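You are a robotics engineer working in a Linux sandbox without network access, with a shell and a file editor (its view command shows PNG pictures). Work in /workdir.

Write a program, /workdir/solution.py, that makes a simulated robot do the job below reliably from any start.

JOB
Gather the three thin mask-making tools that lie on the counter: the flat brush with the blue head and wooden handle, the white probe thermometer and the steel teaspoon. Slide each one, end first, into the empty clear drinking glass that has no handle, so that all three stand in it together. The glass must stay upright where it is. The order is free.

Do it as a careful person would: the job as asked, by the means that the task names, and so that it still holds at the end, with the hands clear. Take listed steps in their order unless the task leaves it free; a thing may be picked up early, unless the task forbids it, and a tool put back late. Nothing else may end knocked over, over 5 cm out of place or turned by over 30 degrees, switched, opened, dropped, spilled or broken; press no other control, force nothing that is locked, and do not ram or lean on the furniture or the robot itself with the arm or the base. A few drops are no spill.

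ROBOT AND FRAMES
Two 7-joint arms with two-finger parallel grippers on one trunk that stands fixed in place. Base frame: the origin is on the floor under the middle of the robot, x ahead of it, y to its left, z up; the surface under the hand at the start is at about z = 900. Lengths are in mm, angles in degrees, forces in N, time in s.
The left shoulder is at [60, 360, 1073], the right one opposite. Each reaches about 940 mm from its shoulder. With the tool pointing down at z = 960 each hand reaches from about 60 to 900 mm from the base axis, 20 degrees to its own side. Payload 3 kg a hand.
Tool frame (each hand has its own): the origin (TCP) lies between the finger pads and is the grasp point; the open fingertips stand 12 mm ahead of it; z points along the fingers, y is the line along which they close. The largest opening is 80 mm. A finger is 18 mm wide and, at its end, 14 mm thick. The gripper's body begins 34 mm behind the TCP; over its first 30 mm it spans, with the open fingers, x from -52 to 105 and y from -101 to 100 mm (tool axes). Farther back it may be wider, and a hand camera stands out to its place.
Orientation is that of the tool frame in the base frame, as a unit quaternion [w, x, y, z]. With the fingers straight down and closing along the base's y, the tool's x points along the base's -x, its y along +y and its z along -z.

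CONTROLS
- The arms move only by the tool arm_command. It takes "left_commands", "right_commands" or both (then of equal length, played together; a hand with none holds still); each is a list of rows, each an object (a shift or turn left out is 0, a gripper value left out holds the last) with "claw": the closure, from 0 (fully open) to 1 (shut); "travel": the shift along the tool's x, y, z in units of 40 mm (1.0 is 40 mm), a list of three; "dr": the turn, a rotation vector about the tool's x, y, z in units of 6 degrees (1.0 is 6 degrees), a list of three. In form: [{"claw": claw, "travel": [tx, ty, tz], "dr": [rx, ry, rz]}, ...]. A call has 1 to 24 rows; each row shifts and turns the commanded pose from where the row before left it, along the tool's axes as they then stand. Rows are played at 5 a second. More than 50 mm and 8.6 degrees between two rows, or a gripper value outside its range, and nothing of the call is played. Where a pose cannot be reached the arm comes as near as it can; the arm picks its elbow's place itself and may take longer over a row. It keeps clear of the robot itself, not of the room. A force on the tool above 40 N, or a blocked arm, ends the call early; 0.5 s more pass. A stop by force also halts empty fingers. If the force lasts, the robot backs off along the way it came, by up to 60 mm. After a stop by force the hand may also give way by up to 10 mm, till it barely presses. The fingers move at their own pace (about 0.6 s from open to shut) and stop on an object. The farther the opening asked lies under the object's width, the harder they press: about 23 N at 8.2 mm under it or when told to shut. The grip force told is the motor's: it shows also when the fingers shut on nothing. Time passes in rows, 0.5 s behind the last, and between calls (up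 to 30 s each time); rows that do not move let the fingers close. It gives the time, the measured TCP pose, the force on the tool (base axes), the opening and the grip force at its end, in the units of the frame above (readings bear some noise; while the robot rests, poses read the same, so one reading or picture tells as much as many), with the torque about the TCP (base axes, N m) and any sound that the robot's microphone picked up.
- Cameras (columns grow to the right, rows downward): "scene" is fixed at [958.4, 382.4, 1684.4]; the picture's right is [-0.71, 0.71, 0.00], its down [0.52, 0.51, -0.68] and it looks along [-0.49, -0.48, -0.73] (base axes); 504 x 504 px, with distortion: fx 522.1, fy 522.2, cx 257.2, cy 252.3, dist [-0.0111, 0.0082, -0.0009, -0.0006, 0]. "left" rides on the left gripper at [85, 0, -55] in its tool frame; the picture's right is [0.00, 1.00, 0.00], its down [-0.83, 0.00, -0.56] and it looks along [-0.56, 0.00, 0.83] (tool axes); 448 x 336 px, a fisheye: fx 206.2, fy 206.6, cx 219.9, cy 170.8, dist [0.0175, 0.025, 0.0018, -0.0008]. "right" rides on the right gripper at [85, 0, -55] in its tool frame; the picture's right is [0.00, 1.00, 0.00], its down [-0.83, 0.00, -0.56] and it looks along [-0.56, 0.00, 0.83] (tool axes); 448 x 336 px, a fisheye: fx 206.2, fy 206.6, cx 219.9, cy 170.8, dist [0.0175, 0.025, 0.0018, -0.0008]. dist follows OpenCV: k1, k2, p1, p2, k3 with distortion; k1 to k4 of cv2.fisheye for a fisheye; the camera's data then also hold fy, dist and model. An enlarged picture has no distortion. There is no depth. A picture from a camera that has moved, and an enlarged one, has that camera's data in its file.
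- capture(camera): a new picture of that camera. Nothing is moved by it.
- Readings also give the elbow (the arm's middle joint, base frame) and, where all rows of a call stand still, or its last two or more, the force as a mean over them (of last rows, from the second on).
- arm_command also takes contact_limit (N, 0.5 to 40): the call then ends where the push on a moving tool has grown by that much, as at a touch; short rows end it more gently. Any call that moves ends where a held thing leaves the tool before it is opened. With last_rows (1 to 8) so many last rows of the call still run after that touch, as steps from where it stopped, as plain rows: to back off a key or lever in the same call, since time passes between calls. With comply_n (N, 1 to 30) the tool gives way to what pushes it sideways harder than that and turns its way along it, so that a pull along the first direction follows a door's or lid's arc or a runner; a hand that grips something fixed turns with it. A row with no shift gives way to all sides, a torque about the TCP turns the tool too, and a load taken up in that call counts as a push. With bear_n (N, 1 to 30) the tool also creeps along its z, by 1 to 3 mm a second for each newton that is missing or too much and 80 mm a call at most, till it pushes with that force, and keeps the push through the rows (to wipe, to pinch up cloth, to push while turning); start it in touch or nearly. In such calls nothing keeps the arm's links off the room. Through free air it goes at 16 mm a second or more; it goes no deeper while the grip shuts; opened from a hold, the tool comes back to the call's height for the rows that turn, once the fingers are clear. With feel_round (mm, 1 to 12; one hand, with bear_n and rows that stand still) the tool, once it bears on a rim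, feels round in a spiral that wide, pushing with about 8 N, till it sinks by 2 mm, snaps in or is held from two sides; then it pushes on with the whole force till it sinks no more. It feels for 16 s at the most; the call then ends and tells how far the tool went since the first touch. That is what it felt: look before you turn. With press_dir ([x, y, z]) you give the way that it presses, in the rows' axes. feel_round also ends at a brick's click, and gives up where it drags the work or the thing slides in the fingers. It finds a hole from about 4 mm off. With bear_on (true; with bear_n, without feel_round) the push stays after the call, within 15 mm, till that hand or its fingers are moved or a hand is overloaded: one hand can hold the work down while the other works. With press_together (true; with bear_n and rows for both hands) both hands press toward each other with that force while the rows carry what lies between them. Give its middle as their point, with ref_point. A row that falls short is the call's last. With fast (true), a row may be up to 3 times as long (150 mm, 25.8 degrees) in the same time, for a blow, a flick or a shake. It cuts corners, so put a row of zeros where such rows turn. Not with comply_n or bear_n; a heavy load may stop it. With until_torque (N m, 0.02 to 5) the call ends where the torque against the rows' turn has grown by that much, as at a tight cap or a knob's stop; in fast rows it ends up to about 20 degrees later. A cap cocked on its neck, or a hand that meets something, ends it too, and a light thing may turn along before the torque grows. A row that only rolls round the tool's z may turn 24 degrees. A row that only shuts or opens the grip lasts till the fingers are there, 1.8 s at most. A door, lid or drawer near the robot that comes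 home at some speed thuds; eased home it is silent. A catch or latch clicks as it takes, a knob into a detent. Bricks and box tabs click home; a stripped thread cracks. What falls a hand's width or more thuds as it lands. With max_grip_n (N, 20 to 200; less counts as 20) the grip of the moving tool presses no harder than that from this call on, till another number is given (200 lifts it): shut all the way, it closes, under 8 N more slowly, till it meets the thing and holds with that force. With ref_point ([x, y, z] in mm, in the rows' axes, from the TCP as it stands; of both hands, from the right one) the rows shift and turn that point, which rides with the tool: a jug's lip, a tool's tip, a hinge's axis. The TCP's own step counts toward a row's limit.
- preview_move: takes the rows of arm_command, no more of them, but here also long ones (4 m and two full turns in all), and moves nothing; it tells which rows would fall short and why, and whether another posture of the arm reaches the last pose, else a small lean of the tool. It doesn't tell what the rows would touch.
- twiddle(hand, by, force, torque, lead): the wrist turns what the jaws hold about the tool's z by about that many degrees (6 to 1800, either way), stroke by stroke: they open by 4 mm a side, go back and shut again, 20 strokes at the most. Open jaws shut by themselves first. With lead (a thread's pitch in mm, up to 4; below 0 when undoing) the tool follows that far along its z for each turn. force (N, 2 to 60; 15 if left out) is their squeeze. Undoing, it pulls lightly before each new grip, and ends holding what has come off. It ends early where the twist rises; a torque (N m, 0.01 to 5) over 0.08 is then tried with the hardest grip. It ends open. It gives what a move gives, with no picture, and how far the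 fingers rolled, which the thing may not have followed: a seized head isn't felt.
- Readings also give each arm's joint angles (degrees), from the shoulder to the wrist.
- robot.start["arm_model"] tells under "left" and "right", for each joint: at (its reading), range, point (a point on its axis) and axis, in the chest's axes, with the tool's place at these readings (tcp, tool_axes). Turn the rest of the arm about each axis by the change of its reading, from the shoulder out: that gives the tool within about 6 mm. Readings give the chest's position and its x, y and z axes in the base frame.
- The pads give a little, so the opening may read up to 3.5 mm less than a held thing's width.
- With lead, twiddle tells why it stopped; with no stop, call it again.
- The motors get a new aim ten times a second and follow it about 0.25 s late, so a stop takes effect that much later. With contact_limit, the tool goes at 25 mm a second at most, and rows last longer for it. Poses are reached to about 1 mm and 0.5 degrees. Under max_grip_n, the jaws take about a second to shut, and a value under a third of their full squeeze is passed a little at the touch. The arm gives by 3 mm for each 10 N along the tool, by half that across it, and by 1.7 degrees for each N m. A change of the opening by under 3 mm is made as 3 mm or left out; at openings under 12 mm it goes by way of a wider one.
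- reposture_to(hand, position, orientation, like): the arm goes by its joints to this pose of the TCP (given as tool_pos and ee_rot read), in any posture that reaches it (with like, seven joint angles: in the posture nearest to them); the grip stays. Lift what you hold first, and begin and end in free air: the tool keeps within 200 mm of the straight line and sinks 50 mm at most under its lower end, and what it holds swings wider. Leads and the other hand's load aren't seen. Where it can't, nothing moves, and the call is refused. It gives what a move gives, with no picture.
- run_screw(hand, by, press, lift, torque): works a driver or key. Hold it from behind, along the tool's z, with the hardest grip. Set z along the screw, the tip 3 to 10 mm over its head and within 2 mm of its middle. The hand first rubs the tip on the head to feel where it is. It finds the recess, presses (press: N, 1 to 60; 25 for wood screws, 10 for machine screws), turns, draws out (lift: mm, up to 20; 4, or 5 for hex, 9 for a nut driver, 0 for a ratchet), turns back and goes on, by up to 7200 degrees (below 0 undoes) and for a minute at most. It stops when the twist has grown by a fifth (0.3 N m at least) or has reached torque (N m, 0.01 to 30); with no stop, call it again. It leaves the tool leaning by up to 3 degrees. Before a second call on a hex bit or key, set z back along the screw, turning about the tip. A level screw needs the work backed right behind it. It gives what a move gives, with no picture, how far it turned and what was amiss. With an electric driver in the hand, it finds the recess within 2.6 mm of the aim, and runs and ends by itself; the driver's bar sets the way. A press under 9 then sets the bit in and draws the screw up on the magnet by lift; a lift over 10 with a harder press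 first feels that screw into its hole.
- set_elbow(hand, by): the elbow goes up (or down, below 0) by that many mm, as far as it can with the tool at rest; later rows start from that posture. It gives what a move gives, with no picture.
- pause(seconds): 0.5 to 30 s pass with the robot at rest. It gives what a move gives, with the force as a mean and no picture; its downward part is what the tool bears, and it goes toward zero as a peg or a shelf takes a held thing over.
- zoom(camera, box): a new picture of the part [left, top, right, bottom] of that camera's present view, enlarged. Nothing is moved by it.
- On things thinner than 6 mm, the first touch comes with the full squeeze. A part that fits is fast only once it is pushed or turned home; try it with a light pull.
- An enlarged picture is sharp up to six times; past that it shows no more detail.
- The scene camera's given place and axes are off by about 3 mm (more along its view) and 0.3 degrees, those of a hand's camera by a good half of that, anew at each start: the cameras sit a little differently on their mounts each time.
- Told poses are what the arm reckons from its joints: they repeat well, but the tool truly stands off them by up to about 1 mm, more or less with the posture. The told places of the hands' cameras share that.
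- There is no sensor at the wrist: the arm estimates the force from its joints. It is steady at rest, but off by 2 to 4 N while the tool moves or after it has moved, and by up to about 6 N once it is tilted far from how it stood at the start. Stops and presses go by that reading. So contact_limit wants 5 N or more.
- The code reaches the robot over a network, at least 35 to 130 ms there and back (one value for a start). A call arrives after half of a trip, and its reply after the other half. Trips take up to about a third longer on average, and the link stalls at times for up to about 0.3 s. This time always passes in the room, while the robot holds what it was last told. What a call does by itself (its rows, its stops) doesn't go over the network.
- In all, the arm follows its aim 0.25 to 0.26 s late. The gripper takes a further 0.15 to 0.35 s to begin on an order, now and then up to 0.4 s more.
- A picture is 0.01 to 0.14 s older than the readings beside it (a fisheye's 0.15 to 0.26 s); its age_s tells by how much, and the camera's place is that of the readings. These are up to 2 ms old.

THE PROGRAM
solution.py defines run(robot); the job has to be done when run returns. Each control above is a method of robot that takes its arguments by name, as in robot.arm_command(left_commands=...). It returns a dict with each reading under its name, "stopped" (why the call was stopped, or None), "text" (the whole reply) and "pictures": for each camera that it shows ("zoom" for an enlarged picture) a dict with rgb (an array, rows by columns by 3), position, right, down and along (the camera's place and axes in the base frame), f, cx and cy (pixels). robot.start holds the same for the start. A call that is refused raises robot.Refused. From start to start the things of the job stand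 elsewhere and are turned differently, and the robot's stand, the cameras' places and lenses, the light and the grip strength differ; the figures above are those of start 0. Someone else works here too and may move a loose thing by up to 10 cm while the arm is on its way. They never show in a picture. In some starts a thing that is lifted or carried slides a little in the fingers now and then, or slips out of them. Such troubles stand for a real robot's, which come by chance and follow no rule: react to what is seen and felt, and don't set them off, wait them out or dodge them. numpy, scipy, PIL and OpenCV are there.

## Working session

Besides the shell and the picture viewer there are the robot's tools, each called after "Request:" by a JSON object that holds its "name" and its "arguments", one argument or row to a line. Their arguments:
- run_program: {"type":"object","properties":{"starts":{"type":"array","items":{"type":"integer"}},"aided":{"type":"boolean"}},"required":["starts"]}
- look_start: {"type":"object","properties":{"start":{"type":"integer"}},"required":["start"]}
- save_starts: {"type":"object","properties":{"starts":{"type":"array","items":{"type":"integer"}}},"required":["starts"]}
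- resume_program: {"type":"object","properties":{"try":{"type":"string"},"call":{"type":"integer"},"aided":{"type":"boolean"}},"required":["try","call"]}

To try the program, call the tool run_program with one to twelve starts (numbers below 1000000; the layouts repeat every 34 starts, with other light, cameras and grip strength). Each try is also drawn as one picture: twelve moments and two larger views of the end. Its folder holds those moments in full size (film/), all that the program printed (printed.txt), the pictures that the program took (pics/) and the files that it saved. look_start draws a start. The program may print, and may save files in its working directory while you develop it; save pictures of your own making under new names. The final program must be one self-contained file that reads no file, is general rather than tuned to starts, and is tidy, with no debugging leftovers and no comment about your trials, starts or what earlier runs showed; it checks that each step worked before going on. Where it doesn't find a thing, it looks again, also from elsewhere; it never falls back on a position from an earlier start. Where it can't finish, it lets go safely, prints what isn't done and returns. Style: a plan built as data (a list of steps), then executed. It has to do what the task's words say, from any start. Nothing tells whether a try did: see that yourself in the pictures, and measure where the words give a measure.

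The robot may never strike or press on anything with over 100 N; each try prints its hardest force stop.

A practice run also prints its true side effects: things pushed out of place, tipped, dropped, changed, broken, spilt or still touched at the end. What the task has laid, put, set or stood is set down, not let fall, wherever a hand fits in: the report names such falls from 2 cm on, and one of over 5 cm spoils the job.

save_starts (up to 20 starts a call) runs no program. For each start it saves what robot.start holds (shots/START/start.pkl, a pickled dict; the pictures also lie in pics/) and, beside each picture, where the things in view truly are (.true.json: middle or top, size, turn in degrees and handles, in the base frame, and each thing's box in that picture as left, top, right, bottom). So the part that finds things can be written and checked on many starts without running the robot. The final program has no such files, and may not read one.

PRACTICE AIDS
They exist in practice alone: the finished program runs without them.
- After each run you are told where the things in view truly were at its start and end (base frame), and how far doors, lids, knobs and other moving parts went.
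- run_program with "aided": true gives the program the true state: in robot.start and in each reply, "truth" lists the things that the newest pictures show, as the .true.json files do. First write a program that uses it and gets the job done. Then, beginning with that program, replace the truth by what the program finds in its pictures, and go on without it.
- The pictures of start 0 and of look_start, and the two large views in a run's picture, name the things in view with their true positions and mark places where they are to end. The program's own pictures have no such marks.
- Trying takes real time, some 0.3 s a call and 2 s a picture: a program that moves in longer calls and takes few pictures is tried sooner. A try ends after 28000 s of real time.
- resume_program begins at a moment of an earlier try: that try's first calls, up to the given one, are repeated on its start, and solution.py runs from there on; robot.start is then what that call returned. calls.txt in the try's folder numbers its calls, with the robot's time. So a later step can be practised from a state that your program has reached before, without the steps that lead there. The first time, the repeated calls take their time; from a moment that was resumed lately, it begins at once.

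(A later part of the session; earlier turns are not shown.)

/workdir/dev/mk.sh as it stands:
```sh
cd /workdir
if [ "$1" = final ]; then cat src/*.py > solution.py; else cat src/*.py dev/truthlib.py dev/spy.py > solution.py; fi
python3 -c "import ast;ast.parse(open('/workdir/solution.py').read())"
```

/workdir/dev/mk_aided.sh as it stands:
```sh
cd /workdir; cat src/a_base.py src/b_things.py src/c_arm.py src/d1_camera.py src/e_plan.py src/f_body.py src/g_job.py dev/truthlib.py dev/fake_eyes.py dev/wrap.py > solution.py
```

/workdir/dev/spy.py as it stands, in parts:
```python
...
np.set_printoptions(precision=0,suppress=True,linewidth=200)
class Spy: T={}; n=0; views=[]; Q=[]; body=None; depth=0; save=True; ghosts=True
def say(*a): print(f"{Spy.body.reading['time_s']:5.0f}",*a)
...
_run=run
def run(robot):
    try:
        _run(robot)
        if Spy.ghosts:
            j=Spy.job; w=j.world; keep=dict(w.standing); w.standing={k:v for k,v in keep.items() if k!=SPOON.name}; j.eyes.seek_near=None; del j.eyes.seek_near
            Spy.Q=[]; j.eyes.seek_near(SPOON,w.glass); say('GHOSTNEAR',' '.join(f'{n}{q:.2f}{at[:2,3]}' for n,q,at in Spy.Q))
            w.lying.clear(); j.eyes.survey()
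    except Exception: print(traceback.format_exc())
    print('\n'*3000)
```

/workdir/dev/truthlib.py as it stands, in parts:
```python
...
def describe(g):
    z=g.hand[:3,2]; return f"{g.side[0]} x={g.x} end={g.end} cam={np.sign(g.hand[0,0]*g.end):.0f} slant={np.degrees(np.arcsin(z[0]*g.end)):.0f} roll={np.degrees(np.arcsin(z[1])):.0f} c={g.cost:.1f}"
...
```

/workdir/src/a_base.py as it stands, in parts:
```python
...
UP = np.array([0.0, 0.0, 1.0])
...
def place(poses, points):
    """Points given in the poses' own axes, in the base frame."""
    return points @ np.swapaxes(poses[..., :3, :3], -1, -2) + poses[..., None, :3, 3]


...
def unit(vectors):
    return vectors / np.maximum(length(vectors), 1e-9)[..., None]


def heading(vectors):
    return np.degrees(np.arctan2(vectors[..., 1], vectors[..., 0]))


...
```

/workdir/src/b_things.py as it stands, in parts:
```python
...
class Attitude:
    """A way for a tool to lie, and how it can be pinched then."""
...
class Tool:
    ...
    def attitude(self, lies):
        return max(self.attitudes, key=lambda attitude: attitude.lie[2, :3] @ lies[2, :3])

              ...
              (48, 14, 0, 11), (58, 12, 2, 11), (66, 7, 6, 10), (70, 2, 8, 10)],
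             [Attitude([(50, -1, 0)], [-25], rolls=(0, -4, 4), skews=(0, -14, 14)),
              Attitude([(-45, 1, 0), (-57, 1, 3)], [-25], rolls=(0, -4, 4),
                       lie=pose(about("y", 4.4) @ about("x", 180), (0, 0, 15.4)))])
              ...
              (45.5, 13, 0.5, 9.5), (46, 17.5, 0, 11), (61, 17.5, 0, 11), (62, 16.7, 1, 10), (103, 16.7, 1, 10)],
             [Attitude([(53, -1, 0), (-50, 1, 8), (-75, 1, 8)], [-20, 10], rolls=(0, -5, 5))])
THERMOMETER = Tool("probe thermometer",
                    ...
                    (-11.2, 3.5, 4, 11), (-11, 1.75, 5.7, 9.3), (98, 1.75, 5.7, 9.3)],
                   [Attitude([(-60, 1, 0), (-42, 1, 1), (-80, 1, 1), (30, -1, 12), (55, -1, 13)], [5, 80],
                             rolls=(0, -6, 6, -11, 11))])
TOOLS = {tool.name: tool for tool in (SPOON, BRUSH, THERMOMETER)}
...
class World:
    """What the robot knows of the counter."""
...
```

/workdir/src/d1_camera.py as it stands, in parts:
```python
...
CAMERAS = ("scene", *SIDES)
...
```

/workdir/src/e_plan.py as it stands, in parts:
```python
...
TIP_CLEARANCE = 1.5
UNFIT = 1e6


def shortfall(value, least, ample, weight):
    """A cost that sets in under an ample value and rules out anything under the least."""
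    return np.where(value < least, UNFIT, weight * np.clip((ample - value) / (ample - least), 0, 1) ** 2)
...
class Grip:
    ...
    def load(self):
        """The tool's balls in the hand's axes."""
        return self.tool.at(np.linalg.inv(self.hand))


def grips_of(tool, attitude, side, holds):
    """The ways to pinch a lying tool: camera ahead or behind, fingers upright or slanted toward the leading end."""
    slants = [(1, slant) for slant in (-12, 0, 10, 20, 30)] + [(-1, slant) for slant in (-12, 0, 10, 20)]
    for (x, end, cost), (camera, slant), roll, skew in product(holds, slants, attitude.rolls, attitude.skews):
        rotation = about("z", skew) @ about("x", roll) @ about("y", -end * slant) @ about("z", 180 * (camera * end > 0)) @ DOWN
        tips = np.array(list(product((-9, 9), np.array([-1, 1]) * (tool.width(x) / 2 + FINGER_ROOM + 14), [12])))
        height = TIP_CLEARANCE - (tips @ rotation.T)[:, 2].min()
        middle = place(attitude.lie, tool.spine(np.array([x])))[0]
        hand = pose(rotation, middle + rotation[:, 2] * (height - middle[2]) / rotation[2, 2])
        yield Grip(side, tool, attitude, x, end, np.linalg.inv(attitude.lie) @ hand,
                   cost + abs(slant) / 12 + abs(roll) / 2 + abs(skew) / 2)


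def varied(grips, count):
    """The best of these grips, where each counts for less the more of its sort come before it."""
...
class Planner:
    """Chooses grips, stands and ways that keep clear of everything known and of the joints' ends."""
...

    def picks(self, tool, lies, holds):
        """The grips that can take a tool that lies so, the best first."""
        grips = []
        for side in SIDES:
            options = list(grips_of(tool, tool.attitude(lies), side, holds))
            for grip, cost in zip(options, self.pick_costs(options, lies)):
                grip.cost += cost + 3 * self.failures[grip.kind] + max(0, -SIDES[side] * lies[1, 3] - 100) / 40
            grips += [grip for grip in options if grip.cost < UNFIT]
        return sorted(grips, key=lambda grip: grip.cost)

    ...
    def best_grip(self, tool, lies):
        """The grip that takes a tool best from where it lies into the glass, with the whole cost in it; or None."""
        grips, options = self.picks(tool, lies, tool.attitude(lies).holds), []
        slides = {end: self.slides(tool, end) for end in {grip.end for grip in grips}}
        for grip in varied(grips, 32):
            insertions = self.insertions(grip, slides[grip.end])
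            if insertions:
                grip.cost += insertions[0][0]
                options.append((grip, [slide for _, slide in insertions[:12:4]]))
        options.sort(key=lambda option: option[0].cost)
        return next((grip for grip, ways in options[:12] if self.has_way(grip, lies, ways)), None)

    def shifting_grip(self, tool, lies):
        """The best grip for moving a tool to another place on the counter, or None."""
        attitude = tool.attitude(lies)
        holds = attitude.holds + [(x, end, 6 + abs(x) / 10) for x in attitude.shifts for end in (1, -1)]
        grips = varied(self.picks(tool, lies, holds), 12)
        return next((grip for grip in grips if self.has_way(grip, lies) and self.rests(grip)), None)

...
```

```bash
cd /workdir; ls dev/none_* | wc -l; cat dev/t21.py; cat dev/vis.py | head -40; cat dev/truthlib.py; ls runs | tail -20
```

```text
21
from vis import *
ims=[]
for f in sorted(glob.glob('none_*.pkl')):
    s,wv,joints,n=pickle.load(open(f,'rb')); w=World(**wv); tool=TOOLS[n]; lies=w.lying[n]
    im=np.full((300,300,3),255,np.uint8); c=lies[:3,3]; k=0.6; P=lambda p:(int(150-(p[1]-c[1])*k),int(150-(p[0]-c[0])*k))
    O=w.obstacles(tool=tool)
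    for b in O[np.argsort(O[:,2])]: cv2.circle(im,P(b),max(1,int(b[3]*k)),(int(255-(b[2]-900)),int(max(0,200-(b[2]-900)*0.9)),int(min(255,(b[2]-900)*1.2))),-1 if b[3]<30 else 1)
    for b in tool.at(lies): cv2.circle(im,P(b),max(1,int(b[3]*k)),(0,0,0),-1)
    cv2.putText(im,f"{f[5:-4]} {c[:2].round()} {'flip' if lies[2,2]<0 else ''}",(3,14),0,0.42,(0,0,255),1); cv2.rectangle(im,(0,0),(299,299),(0,0,0)); ims.append(im)
sheet(ims,6)
import sys,glob,pickle,time
src=''.join(open('/workdir/src/'+f).read() for f in sorted(__import__('os').listdir('/workdir/src')) if f.endswith('.py'))+open('/workdir/dev/truthlib.py').read()
exec(compile(src,'sol','exec'))
def load(f,target=None):
    d=pickle.load(open(f,'rb')); vs=[]
    for c,p,sh,*rest in d['views']:
        if p['rgb'].ndim<3: p['rgb']=cv2.imdecode(p['rgb'],1)
        if rest: tg=rest[0]
        else:
            pos,al=np.array(p['position']),np.array(p['along'])
            if d['kind']=='survey': tg=pos+al*(TOP-pos[2])/min(al[2],-0.3)
            elif d['kind']=='glass': tg=d['world']['glass']+60*UP
            elif d['kind']=='hover': tg=d['world']['lying'][d['tool']][:3,3]
            else: tg=(d['hand']@np.linalg.inv(d['grip'][2]))[:3,3]
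        vs.append(View(c,p,sh,tg))
    d['V']=vs; d['s']=int(f.split('start')[1].split('/')[0])%34; return d
def tpose(t): return pose(about('z',t['yaw']),[*t['centre'][:2],TOP])
def draw(v,items,size=None,mask=True,label=''):
    im=np.ascontiguousarray(v.picture['rgb'][...,::-1]).copy()
    if mask:
        m=cv2.resize(np.isfinite(v.hidden_beyond).astype(np.uint8),im.shape[1::-1],interpolation=0)
        cs,_=cv2.findContours(m,cv2.RETR_LIST,cv2.CHAIN_APPROX_SIMPLE); cv2.drawContours(im,cs,-1,(255,0,255),1)
    for fig,P,col in items:
        eye=(v.picture['position']-P[:3,3])@P[:3,:3]; px=project(v.picture,place(P,fig.nodes(eye[None])[0]))
        for a,b in zip(*fig.links):
            if np.abs(px[[a,b]]).max()<2000: cv2.line(im,tuple(int(x*16) for x in px[a]),tuple(int(x*16) for x in px[b]),col,1,cv2.LINE_AA,4)
    if size: im=cv2.resize(im,(size,size),interpolation=cv2.INTER_AREA)
    cv2.putText(im,label,(3,14),0,0.45,(0,0,255),1)
    return im
def sheet(ims,cols,out='/workdir/dev/v.png'):
    ims=list(ims)
    while len(ims)%cols: ims.append(ims[0]*0)
    cv2.imwrite(out,np.vstack([np.hstack(ims[i:i+cols]) for i in range(0,len(ims),cols)]))
def edgeim(v,size):
    e=(v.edge_gaps==0).any(1); im=np.zeros(e.shape[1:]+(3,),np.uint8); im[e[0]]=(0,160,0); im[e[1]]=255
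    for c,col in (('wood',(0,60,120)),('blue',(160,0,0)),('red',(0,0,255)),('steel',(70,70,70)),('yellow',(0,110,110))): im=np.maximum(im,(v.amount(c)[...,None]*col).astype(np.uint8))
    return cv2.resize(im,(size,size),interpolation=cv2.INTER_AREA)
import json,pickle,time
def truth_of(s):
    T={}
    for c in ['scene','left','right']:
        for t in json.load(open(f'/workdir/shots/{s}/pics/000_{c}.true.json'))['things']: T.setdefault(t['name'],t)
    return T
# room offset (dx,dy) of each layout, relative to start 0
def true_clutter(dx,dy):
    jug=np.array([981+dx,-172+dy,0.]); out=[]
    for z in (950,990,1030,1070): out.append([*jug[:2],z,60])
    out+=list(balls(circle(62,24,1118)+jug,6.))
    h=np.array([np.cos(np.radians(165)),np.sin(np.radians(165)),0])
    for r,z in [(70,1100),(85,1100),(100,1095),(100,1075),(100,1055),(100,1035),(95,1015),(80,1000)]: out.append([*(jug+h*r)[:2],z,12])
    lid=np.array([855+dx,250+dy,0.])
    out+=list(balls(circle(55,16,910)+lid,14.)); out.append([*lid[:2],925,24])
    for y in np.arange(-900,-270,30): out.append([960+dx+0.1*(-394-y)*0,y+dy,960,40])
    return np.array(out)
OFFS={0:(0, 0), 1:(0, 50), 2:(0, -50), 3:(-50, 0), 4:(0, 50), 5:(50, 0), 6:(0, 0), 7:(0, 50), 8:(0, 0), 9:(0, -50), 10:(50, 0), 11:(0, -50), 12:(0, 0), 13:(-50, 50), 14:(0, 0), 15:(50, 0), 16:(50, 50), 17:(0, -50), 18:(0, 50), 19:(0, -50), 20:(0, 0), 21:(0, 50), 22:(0, 50), 23:(0, 0), 24:(0, 0), 25:(0, 50), 26:(50, 50), 27:(50, 0), 28:(50, -50), 29:(0, 0), 30:(50, -50), 31:(50, -50), 32:(0, -50), 33:(0, 50)}
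def true_world(s):
    T=truth_of(s); w=World()
    w.glass=np.array([*T['tumbler']['centre'][:2],TOP]); w.clutter=true_clutter(*OFFS[s%34]); w.edge=535.+OFFS[s%34][0]
    for n in TOOLS: w.lying[n]=pose(about('z',T[n]['yaw']),[*T[n]['centre'][:2],TOP])
    return w
def describe(g):
    z=g.hand[:3,2]; return f"{g.side[0]} x={g.x} end={g.end} cam={np.sign(g.hand[0,0]*g.end):.0f} slant={np.degrees(np.arcsin(z[0]*g.end)):.0f} roll={np.degrees(np.arcsin(z[1])):.0f} c={g.cost:.1f}"
GL={0: [790.0, -89.0], 1: [835.0, 110.0], 2: [626.0, -11.0], 3: [661.0, 182.0], 4: [746.0, 39.0], 5: [788.0, 76.0], 6: [792.0, 14.0], 7: [734.0, 118.0], 8: [655.0, 38.0], 9: [647.0, -23.0], 10: [878.0, -14.0], 11: [581.0, -35.0], 12: [657.0, 221.0], 13: [694.0, -76.0], 14: [786.0, -165.0], 15: [847.0, -32.0], 16: [701.0, 77.0], 17: [772.0, 55.0], 18: [679.0, 58.0], 19: [638.0, -34.0], 20: [698.0, 48.0], 21: [789.0, 58.0], 22: [763.0, 24.0], 23: [654.0, 50.0], 24: [820.0, 54.0], 25: [762.0, 21.0], 26: [848.0, 57.0], 27: [801.0, -1.0], 28: [714.0, -61.0], 29: [656.0, -11.0], 30: [857.0, -37.0], 31: [856.0, 13.0], 32: [793.0, -92.0], 33: [614.0, 101.0]}

def true_pose(t,near=None):
    """pose of a tool from its truth entry; near: a pose to settle the signs"""
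    L,W,H=t['size']; ext=t['foot_top_z'][1]-t['foot_top_z'][0]; zz=np.cos(np.radians(t['tilt']))
    if t['centre'][2]<915 and ext<28: return pose(about('z',t['yaw']),[*t['centre'][:2],TOP])
    sn=np.sin(np.radians(t['tilt'])); a=np.linspace(0,sn,400); b=np.sqrt(np.maximum(sn*sn-a*a,0))
    err=np.abs(L*a+W*b+H*zz-ext); best=None
    for i in np.nonzero(err<=max(err.min(),0.7))[0][::2]:
        for sx,sy,sz in product((1,-1),repeat=3):
            el=np.degrees(np.arcsin(a[i]*sx)); R=about('z',t['yaw'])@about('y',-el)@about('x',np.degrees(np.arctan2(sy*b[i],sz*zz)))
            P=pose(R,np.array(t['centre'])-R[:,2]*H/2)
            if callable(near): c=near(P)
            else: c=length(turn_of(near[:3,:3].T@R))
            if best is None or c<best[0]: best=(c,P)
    return best[1]
014_start36
014_start37
014_start38
014_start39
015_start34
015_start35
015_start36
015_start37
015_start38
015_start40
015_start41
015_start42
016_start43
016_start44
016_start45
016_start46
016_start47
016_start48
016_start49
016_start50
```

```bash
cd /workdir; python3 - <<'E'
import re
p='src/e_plan.py'; s=open(p).read()
s=s.replace('''def grips_of(tool, attitude, side, holds):
    """The ways to pinch a lying tool: camera ahead or behind, fingers upright or slanted toward the leading end."""
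    slants = [(1, slant) for slant in (-12, 0, 10, 20, 30)] + [(-1, slant) for slant in (-12, 0, 10, 20)]
''','''def grips_of(tool, attitude, side, holds, slants):
    """The ways to pinch a lying tool."""
''')
s=s.replace('''UNFIT = 1e6
''','''UNFIT = 1e6
# The hand's camera ahead (1) or behind (-1), and how far the fingers slant toward the leading end.
SLANTS = [*product([1], (-12, 0, 10, 20, 30)), *product([-1], (-12, 0, 10, 20))]
STEEP_SLANTS = [*product((1, -1), (0, 12, 24, 36))]
''')
s=s.replace("def picks(self, tool, lies, holds):","def picks(self, tool, lies, holds, slants):")
s=s.replace("grips_of(tool, tool.attitude(lies), side, holds))","grips_of(tool, tool.attitude(lies), side, holds, slants))")
s=s.replace("self.picks(tool, lies, tool.attitude(lies).holds), []","self.picks(tool, lies, tool.attitude(lies).holds, SLANTS), []")
s=s.replace('''        holds = attitude.holds + [(x, end, 6 + abs(x) / 10) for x in attitude.shifts for end in (1, -1)]
        grips = varied(self.picks(tool, lies, holds), 12)
''','''        costs = {x: 6 + abs(x) / 10 for x in attitude.shifts} | {x: cost / 2 for x, _, cost in attitude.holds}
        grips = varied(self.picks(tool, lies, [(x, end, costs[x]) for x in costs for end in (1, -1)], STEEP_SLANTS), 12)
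''')
open(p,'w').write(s)
p='src/b_things.py'; s=open(p).read()
s=s.replace("Attitude([(50, -1, 0)], [-25],","Attitude([(50, -1, 0)], [-28, -12, 5],")
s=s.replace("Attitude([(-45, 1, 0), (-57, 1, 3)], [-25],","Attitude([(-45, 1, 0), (-57, 1, 3)], [-28, -12, 4],")
s=s.replace("(-75, 1, 8)], [-20, 10],","(-75, 1, 8)], [-90, -20, 10],")
s=s.replace("(55, -1, 13)], [5, 80],","(55, -1, 13)], [-88, 5, 80],")
open(p,'w').write(s)
E
cat > dev/t22.py <<'E'
from vis import *
for f in sorted(glob.glob('none_*.pkl')):
    s,wv,joints,n=pickle.load(open(f,'rb')); w=World(**wv); tool=TOOLS[n]; lies=w.lying[n]
    P=Planner(pickle.load(open(f'/workdir/shots/{s}/start.pkl','rb')),w); P.joints=joints; t0=time.process_time()
    g=P.shifting_grip(tool,lies); print(f,n[:5],lies[:2,3].round(),g and describe(g),round(time.process_time()-t0),flush=True)
E
cd dev; export OMP_NUM_THREADS=1 OPENBLAS_NUM_THREADS=1; python3 t22.py
```

```text
none_0_23.pkl teasp [960. -53.] None 1
none_0_29.pkl probe [946. 172.] None 2
none_0_30.pkl teasp [ 746. -140.] r x=4 end=1 cam=1 slant=4 roll=-0 c=7.1 1
none_0_32.pkl flat  [876. 100.] None 1
none_0_57.pkl probe [847. 157.] None 1
none_0_6.pkl probe [861. -79.] None 2
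none_0_60.pkl flat  [810.  46.] r x=-90 end=1 cam=1 slant=36 roll=4 c=27.3 1
none_0_62.pkl teasp [ 922. -155.] None 1
none_0_69.pkl teasp [ 886. -143.] None 1
none_1_12.pkl teasp [973. -23.] None 1
none_1_14.pkl teasp [925. -89.] None 1
none_1_17.pkl teasp [889.  56.] None 1
none_1_21.pkl flat  [875. -77.] None 1
none_1_26.pkl teasp [ 749. -265.] r x=4 end=-1 cam=1 slant=32 roll=-0 c=14.8 1
none_1_33.pkl flat  [ 697. -125.] None 1
none_1_36.pkl teasp [ 967. -116.] None 1
none_1_39.pkl teasp [909.  61.] None 1
none_1_55.pkl probe [900. 142.] None 2
none_1_56.pkl teasp [862.  81.] l x=50 end=1 cam=1 slant=34 roll=-11 c=23.9 2
none_1_58.pkl teasp [887. -30.] None 1
none_1_66.pkl teasp [650. -63.] l x=4 end=1 cam=1 slant=4 roll=-4 c=12.9 1
```

```bash
cd /workdir; sed -i 's/ghosts=True/ghosts=False/' dev/spy.py; sh dev/mk.sh; grep -v '^$' runs/016_start49/printed.txt | cut -c1-200 | head -40; awk 'NR%12==0' runs/016_start49/calls.txt | cut -c1-100 | head -40
```

```text
    4 00 survey True G0.71(12) G0.63(3) G0.69(2) K0.69 K0.59 teasp0.44(1) flat 0.70(2) probe0.54(1) glass(1) lying 3 standing 0 edge 581 clutter 632 cpu39
   50 01 inspect_glass  G0.71(1) G0.76(5) G0.77(3) glass(3) lying 3 standing 0 cpu2
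   58 02 look_again  teasp0.48(5)  cpu6
Trouble: no grip suits the teaspoon where it lies
   89 03 survey True G0.71(3) G0.63(3) G0.69(2) K0.68 K0.60 teasp0.46(2) flat 0.70(1) probe0.53(1) glass(1) lying 3 standing 0 edge 581 clutter 672 cpu28
  154 04 inspect_glass  G0.73(1) G0.75(4) G0.79(4) glass(3) lying 3 standing 0 cpu1
  164 05 look_again  teasp0.48(3)  cpu1
  173 06 straddled True teasp0.37(1)  cpu1
  178 07 look_at_held True teasp0.53(3) l x=-25 end=1 cam=-1 slant=-1  w7 tipmoved 2 tiperr [ 3. -2.  0.] cpu3
  213 08 look_at_held True teasp0.51(4) l x=-25 end=1 cam=-1 slant=0 r w7 tipmoved 3 tiperr [4. 1. 0.] cpu2
  227 09 look_again  teasp0.50(6)  cpu1
  238 10 look_again  teasp0.56(5)  cpu1
  246 11 straddled True teasp0.41(4)  cpu1
  250 12 look_at_held True teasp0.56(5) l x=50 end=-1 cam=1 slant=1 ro w27 tipmoved 4 tiperr [4. 0. 3.] cpu2
  260   STOP stopped in row 6 (left hand): the held thing left the tool; the commanded pose is now the measured one
Trouble: stopped in row 6 (left hand): the held thing left the tool; the commanded pose is now the measured one
  273 13 survey True G0.70(3) G0.65(3) G0.68(2) K0.69 K0.61 teasp0.48(2) flat 0.70(2) probe0.53(1) glass(1) lying 3 standing 0 edge 581 clutter 650 cpu34
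  347 14 inspect_glass  G0.72(2) G0.74(4) G0.79(4) glass(3) lying 3 standing 0 cpu2
  373 15 look_again  teasp0.55(5)  cpu1
  382 16 straddled True teasp0.45(4)  cpu1
  387 17 look_at_held True teasp0.54(4) l x=50 end=-1 cam=1 slant=-0 r w27 tipmoved 3 tiperr [3. 1. 2.] cpu3
  400   STOP stopped in row 5 (left hand): the held thing left the tool; the commanded pose is now the measured one
Trouble: stopped in row 5 (left hand): the held thing left the tool; the commanded pose is now the measured one
  413 18 survey True G0.71(3) G0.65(3) G0.70(2) K0.68 K0.60 teasp0.28(508) teasp0.28(512) teasp0.29(16) flat 0.71(1) probe0.53(1) glass(1) lying 2 standing 0 edge 581 clutter 650 cpu43
  516 19 inspect_glass  G0.73(1) G0.73(4) G0.75(3) teasp0.19(176) glass(3) lying 2 standing 0 cpu3
  527 20 survey True G0.71(3) G0.69(2) G0.66(4) K0.59 K0.56 teasp0.33(17) glass(2) lying 3 standing 0 edge 584 clutter 756 cpu15
  558 21 inspect_glass  G0.72(2) G0.74(5) G0.74(3) glass(3) lying 3 standing 0 cpu1
  573 22 look_again  flat 0.70(3)  cpu1
  580 23 straddled True flat 0.63(5)  cpu1
  585 24 look_at_held True flat 0.69(4) r x=53 end=-1 cam=-1 slant=-10 w35 tipmoved 6 tiperr [-5.  0.  4.] cpu3
  595 25 glass_unmoved True G0.71(3)  cpu1
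  595 26 look_at_held True flat 0.61(3) r x=53 end=-1 cam=-1 slant=-11 w35 tipmoved 3 tiperr [-3. -2.  2.] cpu2
  623 27 inspect_glass  G0.66(3) G0.70(3) G0.68(2) flat 0.71(4) glass(3) lying 2 standing 1 cpu2
  641 28 look_again  probe0.54(5)  cpu1
  647 29 straddled True probe0.27(5)  cpu1
  652 30 look_at_held True probe0.52(2) r x=-60 end=1 cam=-1 slant=10  w24 tipmoved 6 tiperr [ 1. -1.  1.] cpu3
  668 31 glass_unmoved True G0.63(2)  cpu2
  668 32 look_at_held True probe0.46(3) r x=-60 end=1 cam=-1 slant=10  w24 tipmoved 5 tiperr [-2. -1.  6.] cpu3
  697 33 inspect_glass  G0.65(3) G0.71(3) G0.65(3) flat 0.49(7) probe0.62(3) glass(3) lying 1 standing 2 cpu4
Trouble: no grip suits the teaspoon where it lies
12 7.4 s zoom
24 41.9 s zoom
36 68.6 s zoom
48 91.9 s zoom
60 128.0 s zoom
72 163.7 s arm_command
84 213.3 s zoom
96 241.9 s arm_command
108 265.9 s arm_command
120 282.2 s zoom
132 336.6 s zoom
144 382.0 s zoom
156 413.1 s arm_command
168 426.3 s zoom
180 493.6 s zoom
192 528.0 s zoom
204 550.7 s zoom
216 580.2 s arm_command
228 598.8 s zoom
240 624.3 s zoom
252 653.3 s zoom
264 685.2 s arm_command
276 710.8 s arm_command
288 721.4 s zoom
300 755.1 s zoom
312 776.8 s zoom
324 807.2 s zoom
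336 837.5 s zoom
348 885.0 s zoom
360 908.9 s reposture_to
372 934.4 s zoom
384 957.3 s zoom
396 990.0 s zoom
408 1012.8 s zoom
420 1037.7 s zoom
432 1058.3 s zoom
444 1091.5 s arm_command
456 1119.2 s arm_command
468 1133.8 s zoom
480 1173.7 s arm_command
```

```bash
cd /workdir; sed -n 148,160p runs/016_start49/calls.txt
```

```text
148 388.2 s zoom
149 389.5 s zoom
150 399.9 s arm_command
151 401.7 s pause
152 403.1 s arm_command
153 405.3 s arm_command
154 408.5 s arm_command
155 410.2 s arm_command
156 413.1 s arm_command
157 413.4 s zoom
158 414.8 s zoom
159 415.7 s zoom
160 416.5 s zoom
```

Request:
{"name": "resume_program", "arguments": {
  "try": "016_start49",
  "call": 157,
  "aided": true
}}

```text
start 49: the program ran to its end; ended at 415 s after 1 calls; force stops 0; side effects: none; picture: runs/017_start49/film.png
truly, at the start (base frame, mm): flat brush middle [687.0, 10.0, 906.0], turned -58.0 degrees; tumbler middle [847.0, -32.0, 946.0], turned -101.0 degrees; probe thermometer middle [683.0, -364.0, 907.0], turned 17.0 degrees; teaspoon middle [608.0, 215.0, 907.0], turned -86.0 degrees
truly, at the end (base frame, mm): flat brush middle [687.0, 10.0, 906.0], turned -58.0 degrees; tumbler middle [847.0, -32.0, 946.0], turned -101.0 degrees; probe thermometer middle [683.0, -364.0, 907.0], turned 17.0 degrees; teaspoon middle [849.0, 138.0, 908.0], turned -35.0 degrees
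truly, parts that move: left cupboard door turns from 0 (shut) to 108 (open) degrees: 0 at the start, 0 to 0 on the way, 0 at the end
```

```bash
cd /workdir; grep -v '^$' runs/017_start49/printed.txt | cut -c1-200 | head -40
```

```text
  415 00 survey X   edge 0 clutter 0 cpu0
Traceback (most recent call last):
  File "solution.py", line 1731, in run
    _run(robot)
    ~~~~^^^^^^^
  File "solution.py", line 1615, in run
    job.take_stock()
    ~~~~~~~~~~~~~~^^
  File "solution.py", line 1584, in take_stock
    self.survey()
    ~~~~~~~~~~~^^
  File "solution.py", line 1419, in survey
    if self.eyes.survey():
       ~~~~~~~~~~~~~~~~^^
  File "solution.py", line 1710, in g
    try: out=f(self,*a); return out
             ~^^^^^^^^^
  File "solution.py", line 895, in survey
    views = self.cameras.views(["scene"], [(740, y, TOP + 30) for y in (-360, 0, 360)], 290)
  File "solution.py", line 440, in views
    return [view for view in shots if view is not None]
                             ^^^^^
  File "solution.py", line 439, in <genexpr>
    shots = (self.shoot(camera, np.asarray(centre, float), radius) for camera in cameras for centre in centres)
             ~~~~~~~~~~^^^^^^^^^^^^^^^^^^^^^^^^^^^^^^^^^^^^^^^^^^^
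  File "solution.py", line 1689, in shoot
    v=_shoot(self,cam,centre,r)
  File "solution.py", line 425, in shoot
    lens = dict(self.lenses[camera])
                ~~~~~~~~~~~^^^^^^^^
KeyError: 'scene'
```

```bash
cd /workdir; python3 - <<'E'
p='dev/spy.py'; s=open(p).read()
s=s.replace('''def run(robot):
    try:
''','''def run(robot):
    try:
        if any(c not in robot.start['pictures'] for c in CAMERAS):
            for c in CAMERAS: robot.start['pictures'][c]=robot.capture(camera=c)['pictures'][c]
''')
open(p,'w').write(s)
E
sh dev/mk.sh
```

```text
(no output)
```

Request:
{"name": "resume_program", "arguments": {
  "try": "016_start49",
  "call": 157,
  "aided": true
}}

```text
start 49: the program ran to its end; ended at 695 s after 139 calls; force stops 0; side effects: none; picture: runs/018_start49/film.png
truly, at the start (base frame, mm): flat brush middle [687.0, 10.0, 906.0], turned -58.0 degrees; tumbler middle [847.0, -32.0, 946.0], turned -101.0 degrees; probe thermometer middle [683.0, -364.0, 907.0], turned 17.0 degrees; teaspoon middle [608.0, 215.0, 907.0], turned -86.0 degrees
truly, at the end (base frame, mm): flat brush middle [876.0, -16.0, 1000.0], turned 50.0 degrees; tumbler middle [847.0, -32.0, 946.0], turned -101.0 degrees; probe thermometer middle [857.0, -66.0, 994.0], turned 106.0 degrees; teaspoon middle [855.0, -20.0, 968.0], turned -140.0 degrees
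truly, parts that move: blender speed dial turns from 0 (shut) to 100 (open) degrees: 0 at the start, 0 to 0 on the way, 0 at the end; inner ring knob turns from 0 (shut) to 150 (open) degrees: 0 at the start, 0 to 0 on the way, 0 at the end; right cupboard door turns from 0 (shut) to 108 (open) degrees: 0 at the start, 0 to 0 on the way, 0 at the end; outer ring knob turns from 0 (shut) to 150 (open) degrees: 0 at the start, 0 to 0 on the way, 0 at the end
```

```bash
cd /workdir; grep -v '^$' runs/018_start49/printed.txt | cut -c1-200 | head -60
```

```text
  415 00 survey True G0.71(11) G0.65(3) G0.67(2) K0.67 K0.60 flat 0.70(2) probe0.53(1) teasp0.50(4) glass(1) lying 3 standing 0 edge 581 clutter 640 cpu40
  462 01 inspect_glass  G0.73(1) G0.76(5) G0.72(3) glass(3) lying 3 standing 0 cpu2
  493 02 look_again  teasp0.47(8)  cpu1
  499 03 straddled True teasp0.33(10)  cpu1
  502 04 look_at_held True teasp0.35(4) l x=-57 end=1 cam=-1 slant=28  w9 tipmoved 31 tiperr [7. 3. 5.] cpu3
  513 05 glass_unmoved True G0.63(3)  cpu1
  513 06 look_at_held True teasp0.49(2) l x=-57 end=1 cam=-1 slant=27  w9 tipmoved 8 tiperr [-2. 10. -5.] cpu3
  537 07 inspect_glass  G0.64(2) G0.70(2) G0.75(3) teasp0.43(3) glass(3) lying 2 standing 1 cpu3
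  552 08 look_again  flat 0.70(4)  cpu1
  558 09 straddled True flat 0.63(7)  cpu1
  562 10 look_at_held True flat 0.66(4) r x=53 end=-1 cam=-1 slant=2 r w35 tipmoved 10 tiperr [1. 1. 8.] cpu2
  572 11 glass_unmoved True G0.62(2)  cpu1
  572 12 look_at_held True flat 0.60(4) r x=53 end=-1 cam=-1 slant=6 r w35 tipmoved 11 tiperr [-3.  2.  2.] cpu2
  598 13 inspect_glass  G0.62(3) G0.65(3) G0.67(2) flat 0.54(4) teasp0.34(5) glass(3) lying 1 standing 2 cpu5
  616 14 look_again  probe0.40(11)  cpu1
  627 15 look_again  probe0.46(10)  cpu1
  632 16 straddled True probe0.20(10)  cpu0
  636 17 look_at_held True probe0.50(1) r x=-60 end=1 cam=-1 slant=20  w24 tipmoved 10 tiperr [ 0.  1. -0.] cpu3
  647 18 glass_unmoved True G0.54(2)  cpu2
  647 19 look_at_held True probe0.44(1) r x=-60 end=1 cam=-1 slant=20  w24 tipmoved 4 tiperr [-1. -2.  0.] cpu3
  671 20 inspect_glass  G0.63(3) G0.65(3) G0.63(4) flat 0.53(4) probe0.55(2) teasp0.31(3) teasp0.19(108) teasp0.19(141) teasp0.18(160) glass(4) lying 0 standing 3 cpu26
Done: all three tools stand in the glass.
```

```bash
cd /workdir/dev; cat show.py; export OMP_NUM_THREADS=1; python3 show.py 448 3 ../runs/018_start49/log14_look_again.pkl ../runs/018_start49/log15_look_again.pkl ../runs/018_start49/log16_straddled.pkl ../runs/018_start49/log02_look_again.pkl ../runs/018_start49/log03_straddled.pkl ../runs/018_start49/log04_look_at_held.pkl:2
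```

```text
# usage: show.py size cols pkl[:i,j]...   draws the views with the fitted figures
from vis import *
size,cols=int(sys.argv[1]),int(sys.argv[2]); ims=[]
FG={n[:5]:f for n,f in FIGURES.items()}; FG['G']=GLASS_FIGURE
for f in sys.argv[3:]:
    sel=None
    if ':' in f: f,sel=f.split(':'); sel=[int(x) for x in sel.split(',')]
    d=load(f)
    for i,v in enumerate(d['V']):
        if sel and i not in sel: continue
        items=[] if __import__('os').environ.get('RAW') else [(FG[n],at,(0,0,255) if n!='G' else (0,160,0)) for n,q,at in d.get('Q',[]) if n in FG]
        ims.append(draw(v,items,size,mask=not __import__('os').environ.get('RAW'),label=f"{f.split('start')[-1][:-4]} {i} {v.camera}"))
sheet(ims,cols)
```

View /workdir/dev/v.png

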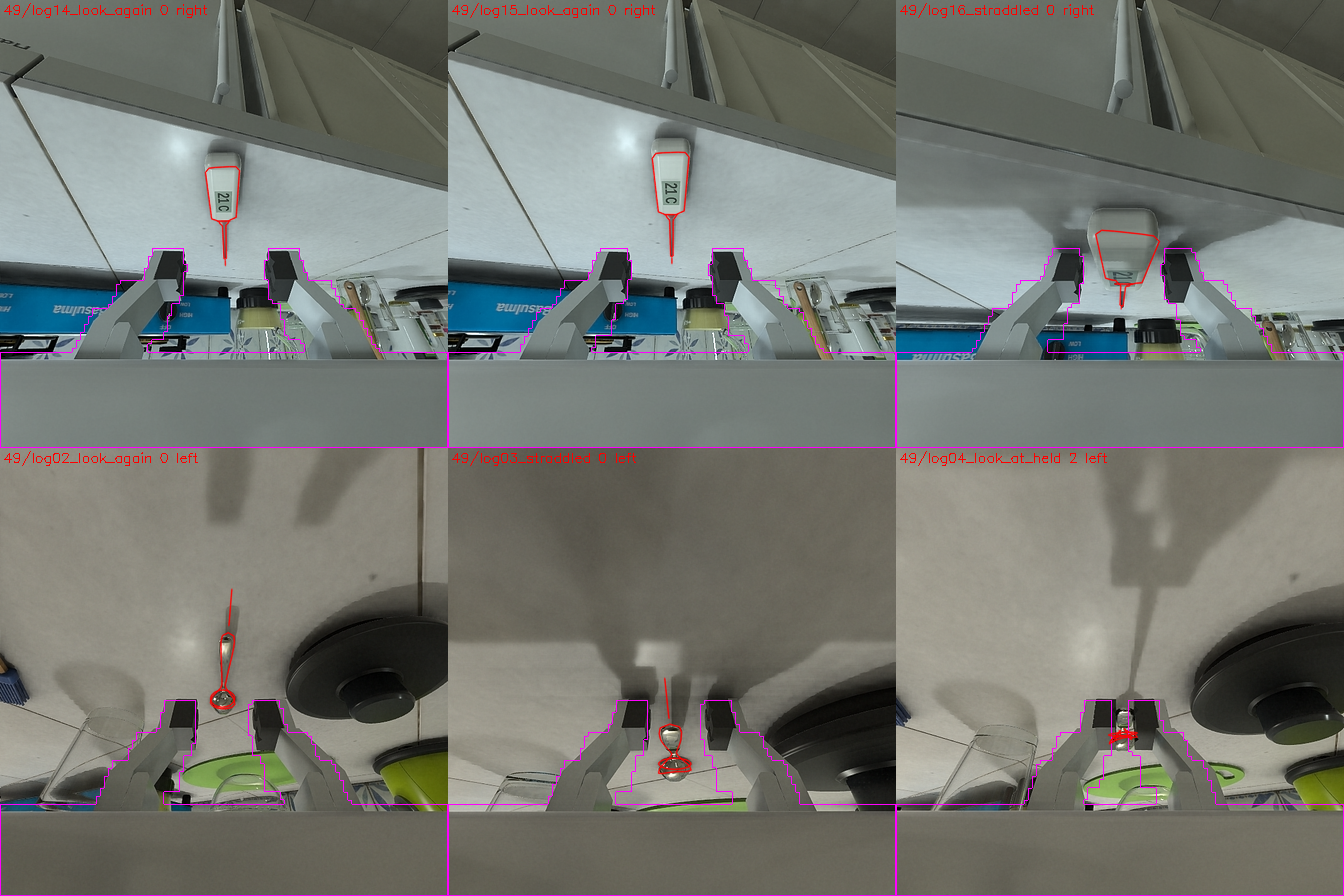

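```bash
cd /workdir/dev; cat > t23.py <<'E'
from vis import *
np.set_printoptions(precision=1,suppress=True,linewidth=200)
R={}
for f in sorted(glob.glob('/workdir/runs/01[5-9]_start*/log*_look_again.pkl')+glob.glob('/workdir/runs/02*_start*/log*_look_again.pkl')):
    d=pickle.load(open(f,'rb')); n=d['tool']; t=d['truth'].get(n)
    if not t or len(d['views'])>1 or n not in d['after']['lying']: continue
    out=[]
    for w in (d['world'],d['after']):
        P=w['lying'][n]; c=place(P,np.array([[0,0,t['size'][2]/2]]))[0]; e=(c-t['centre']); ax=unit(P[:3,0]*[1,1,0])
        out+=[e@ax,e@np.cross(UP,ax),(heading(P[:3,0])-t['yaw']+90)%180-90]
    hand=d['hands'][d['views'][0][0]]; cam=np.sign(hand[:3,0]@P[:3,0])
    R.setdefault((n,cam),[]).append(out)
for k,v in R.items():
    v=np.array(v); print(k,len(v),'mean',v.mean(0),'sd',v.std(0),'max',np.abs(v).max(0))
E
python3 t23.py
```

```text
('teaspoon', np.float64(-1.0)) 19 mean [-2.7  0.5 -0.3 -3.6  0.7 -0.5] sd [4.8 3.3 1.  6.1 2.9 0.9] max [14.9  8.8  1.7 22.  10.5  2.9]
('flat brush', np.float64(1.0)) 6 mean [-1.2  0.4  0.4 -2.8 -0.1  0.3] sd [1.1 0.6 0.4 0.9 0.9 0.3] max [2.7 1.6 1.  4.4 2.  0.9]
('probe thermometer', np.float64(1.0)) 11 mean [ 0.8  0.4 -0.1 -0.8  0.  -0.2] sd [1.5 1.  0.8 1.4 1.  0.6] max [3.2 2.1 2.4 2.8 1.7 1.4]
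('flat brush', np.float64(-1.0)) 10 mean [-0.5 -0.3 -0.  -0.7 -0.2 -0.1] sd [2.2 1.4 0.4 1.6 1.  0.3] max [5.7 3.1 0.6 2.5 1.5 0.6]
('probe thermometer', np.float64(-1.0)) 6 mean [ 4.2  1.2 -0.2  8.2 -0.3 -0.1] sd [4.6 2.  0.6 2.2 1.4 0.4] max [11.2  3.8  1.  11.2  2.5  0.7]
('teaspoon', np.float64(1.0)) 3 mean [-2.4 -2.2  0.1 -2.4 -1.9  0.5] sd [4.  1.5 0.4 4.6 1.2 0.1] max [7.8 3.7 0.6 7.8 2.9 0.7]
```

```bash
cd /workdir/dev; sed -i "s|    R.setdefault((n,cam),\[\]).append(out)|    R.setdefault((n,cam),[]).append(out)\n    if n=='teaspoon' and max(abs(out[3]),abs(out[4]))>4: print(f[14:],np.array(out),P[2,2].round())|" t23.py; python3 t23.py | head -12
```

```text
015_start34/log02_look_again.pkl [-14.9   8.8   1.5 -17.2  10.5   1. ] 1.0
015_start40/log02_look_again.pkl [ 1.9 -3.7 -0.1 -7.8 -2.9  0.6] 1.0
016_start49/log09_look_again.pkl [-4.2  4.7 -1.  -5.9  1.8 -1.1] 1.0
016_start49/log10_look_again.pkl [-5.9  1.8 -1.1 -4.4  1.1 -1.1] 1.0
016_start49/log15_look_again.pkl [-2.3  0.8 -1.2 -4.3  1.2 -0.3] 1.0
016_start49/log38_look_again.pkl [-14.8   7.   -0.9 -22.    2.5  -2.9] 1.0
018_start49/log02_look_again.pkl [-3.5  2.1  0.9 -7.3  2.  -1. ] -1.0
('teaspoon', np.float64(-1.0)) 19 mean [-2.7  0.5 -0.3 -3.6  0.7 -0.5] sd [4.8 3.3 1.  6.1 2.9 0.9] max [14.9  8.8  1.7 22.  10.5  2.9]
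('flat brush', np.float64(1.0)) 6 mean [-1.2  0.4  0.4 -2.8 -0.1  0.3] sd [1.1 0.6 0.4 0.9 0.9 0.3] max [2.7 1.6 1.  4.4 2.  0.9]
('probe thermometer', np.float64(1.0)) 11 mean [ 0.8  0.4 -0.1 -0.8  0.  -0.2] sd [1.5 1.  0.8 1.4 1.  0.6] max [3.2 2.1 2.4 2.8 1.7 1.4]
('flat brush', np.float64(-1.0)) 10 mean [-0.5 -0.3 -0.  -0.7 -0.2 -0.1] sd [2.2 1.4 0.4 1.6 1.  0.3] max [5.7 3.1 0.6 2.5 1.5 0.6]
('probe thermometer', np.float64(-1.0)) 6 mean [ 4.2  1.2 -0.2  8.2 -0.3 -0.1] sd [4.6 2.  0.6 2.2 1.4 0.4] max [11.2  3.8  1.  11.2  2.5  0.7]
```

```bash
cd /workdir/dev; grep -v '^$' ../runs/015_start34/printed.txt | cut -c1-160 | head -8; python3 show.py 448 3 ../runs/015_start34/log02_look_again.pkl ../runs/015_start34/log03_*.pkl ../runs/015_start40/log02_look_again.pkl ../runs/015_start40/log03_*.pkl ../runs/016_start49/log09_look_again.pkl  ../runs/016_start49/log10_look_again.pkl
```

```text
    4 00 survey True G0.69(7) G0.65(1) G0.74(3) K0.67 K0.51 teasp0.42(2) flat 0.68(2) probe0.57(2) glass(1) lying 3 standing 0 edge 536 clutter 698 cpu24
   36 01 inspect_glass  G0.71(1) G0.74(1) G0.76(1) glass(1) lying 3 standing 0 cpu1
   51 02 look_again  teasp0.51(20)  cpu1
   56 03 look_again  teasp0.44(3)  cpu4
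   66 04 look_again  teasp0.46(2)  cpu1
   72 05 straddled True teasp0.38(2)  cpu0
   75 06 look_at_held True teasp0.52(4) l x=50 end=-1 cam=1 slant=1 ro w27 tipmoved 6 tiperr [-1.  1.  4.] cpu2
   81 07 glass_unmoved True G0.72(1)  cpu1
```

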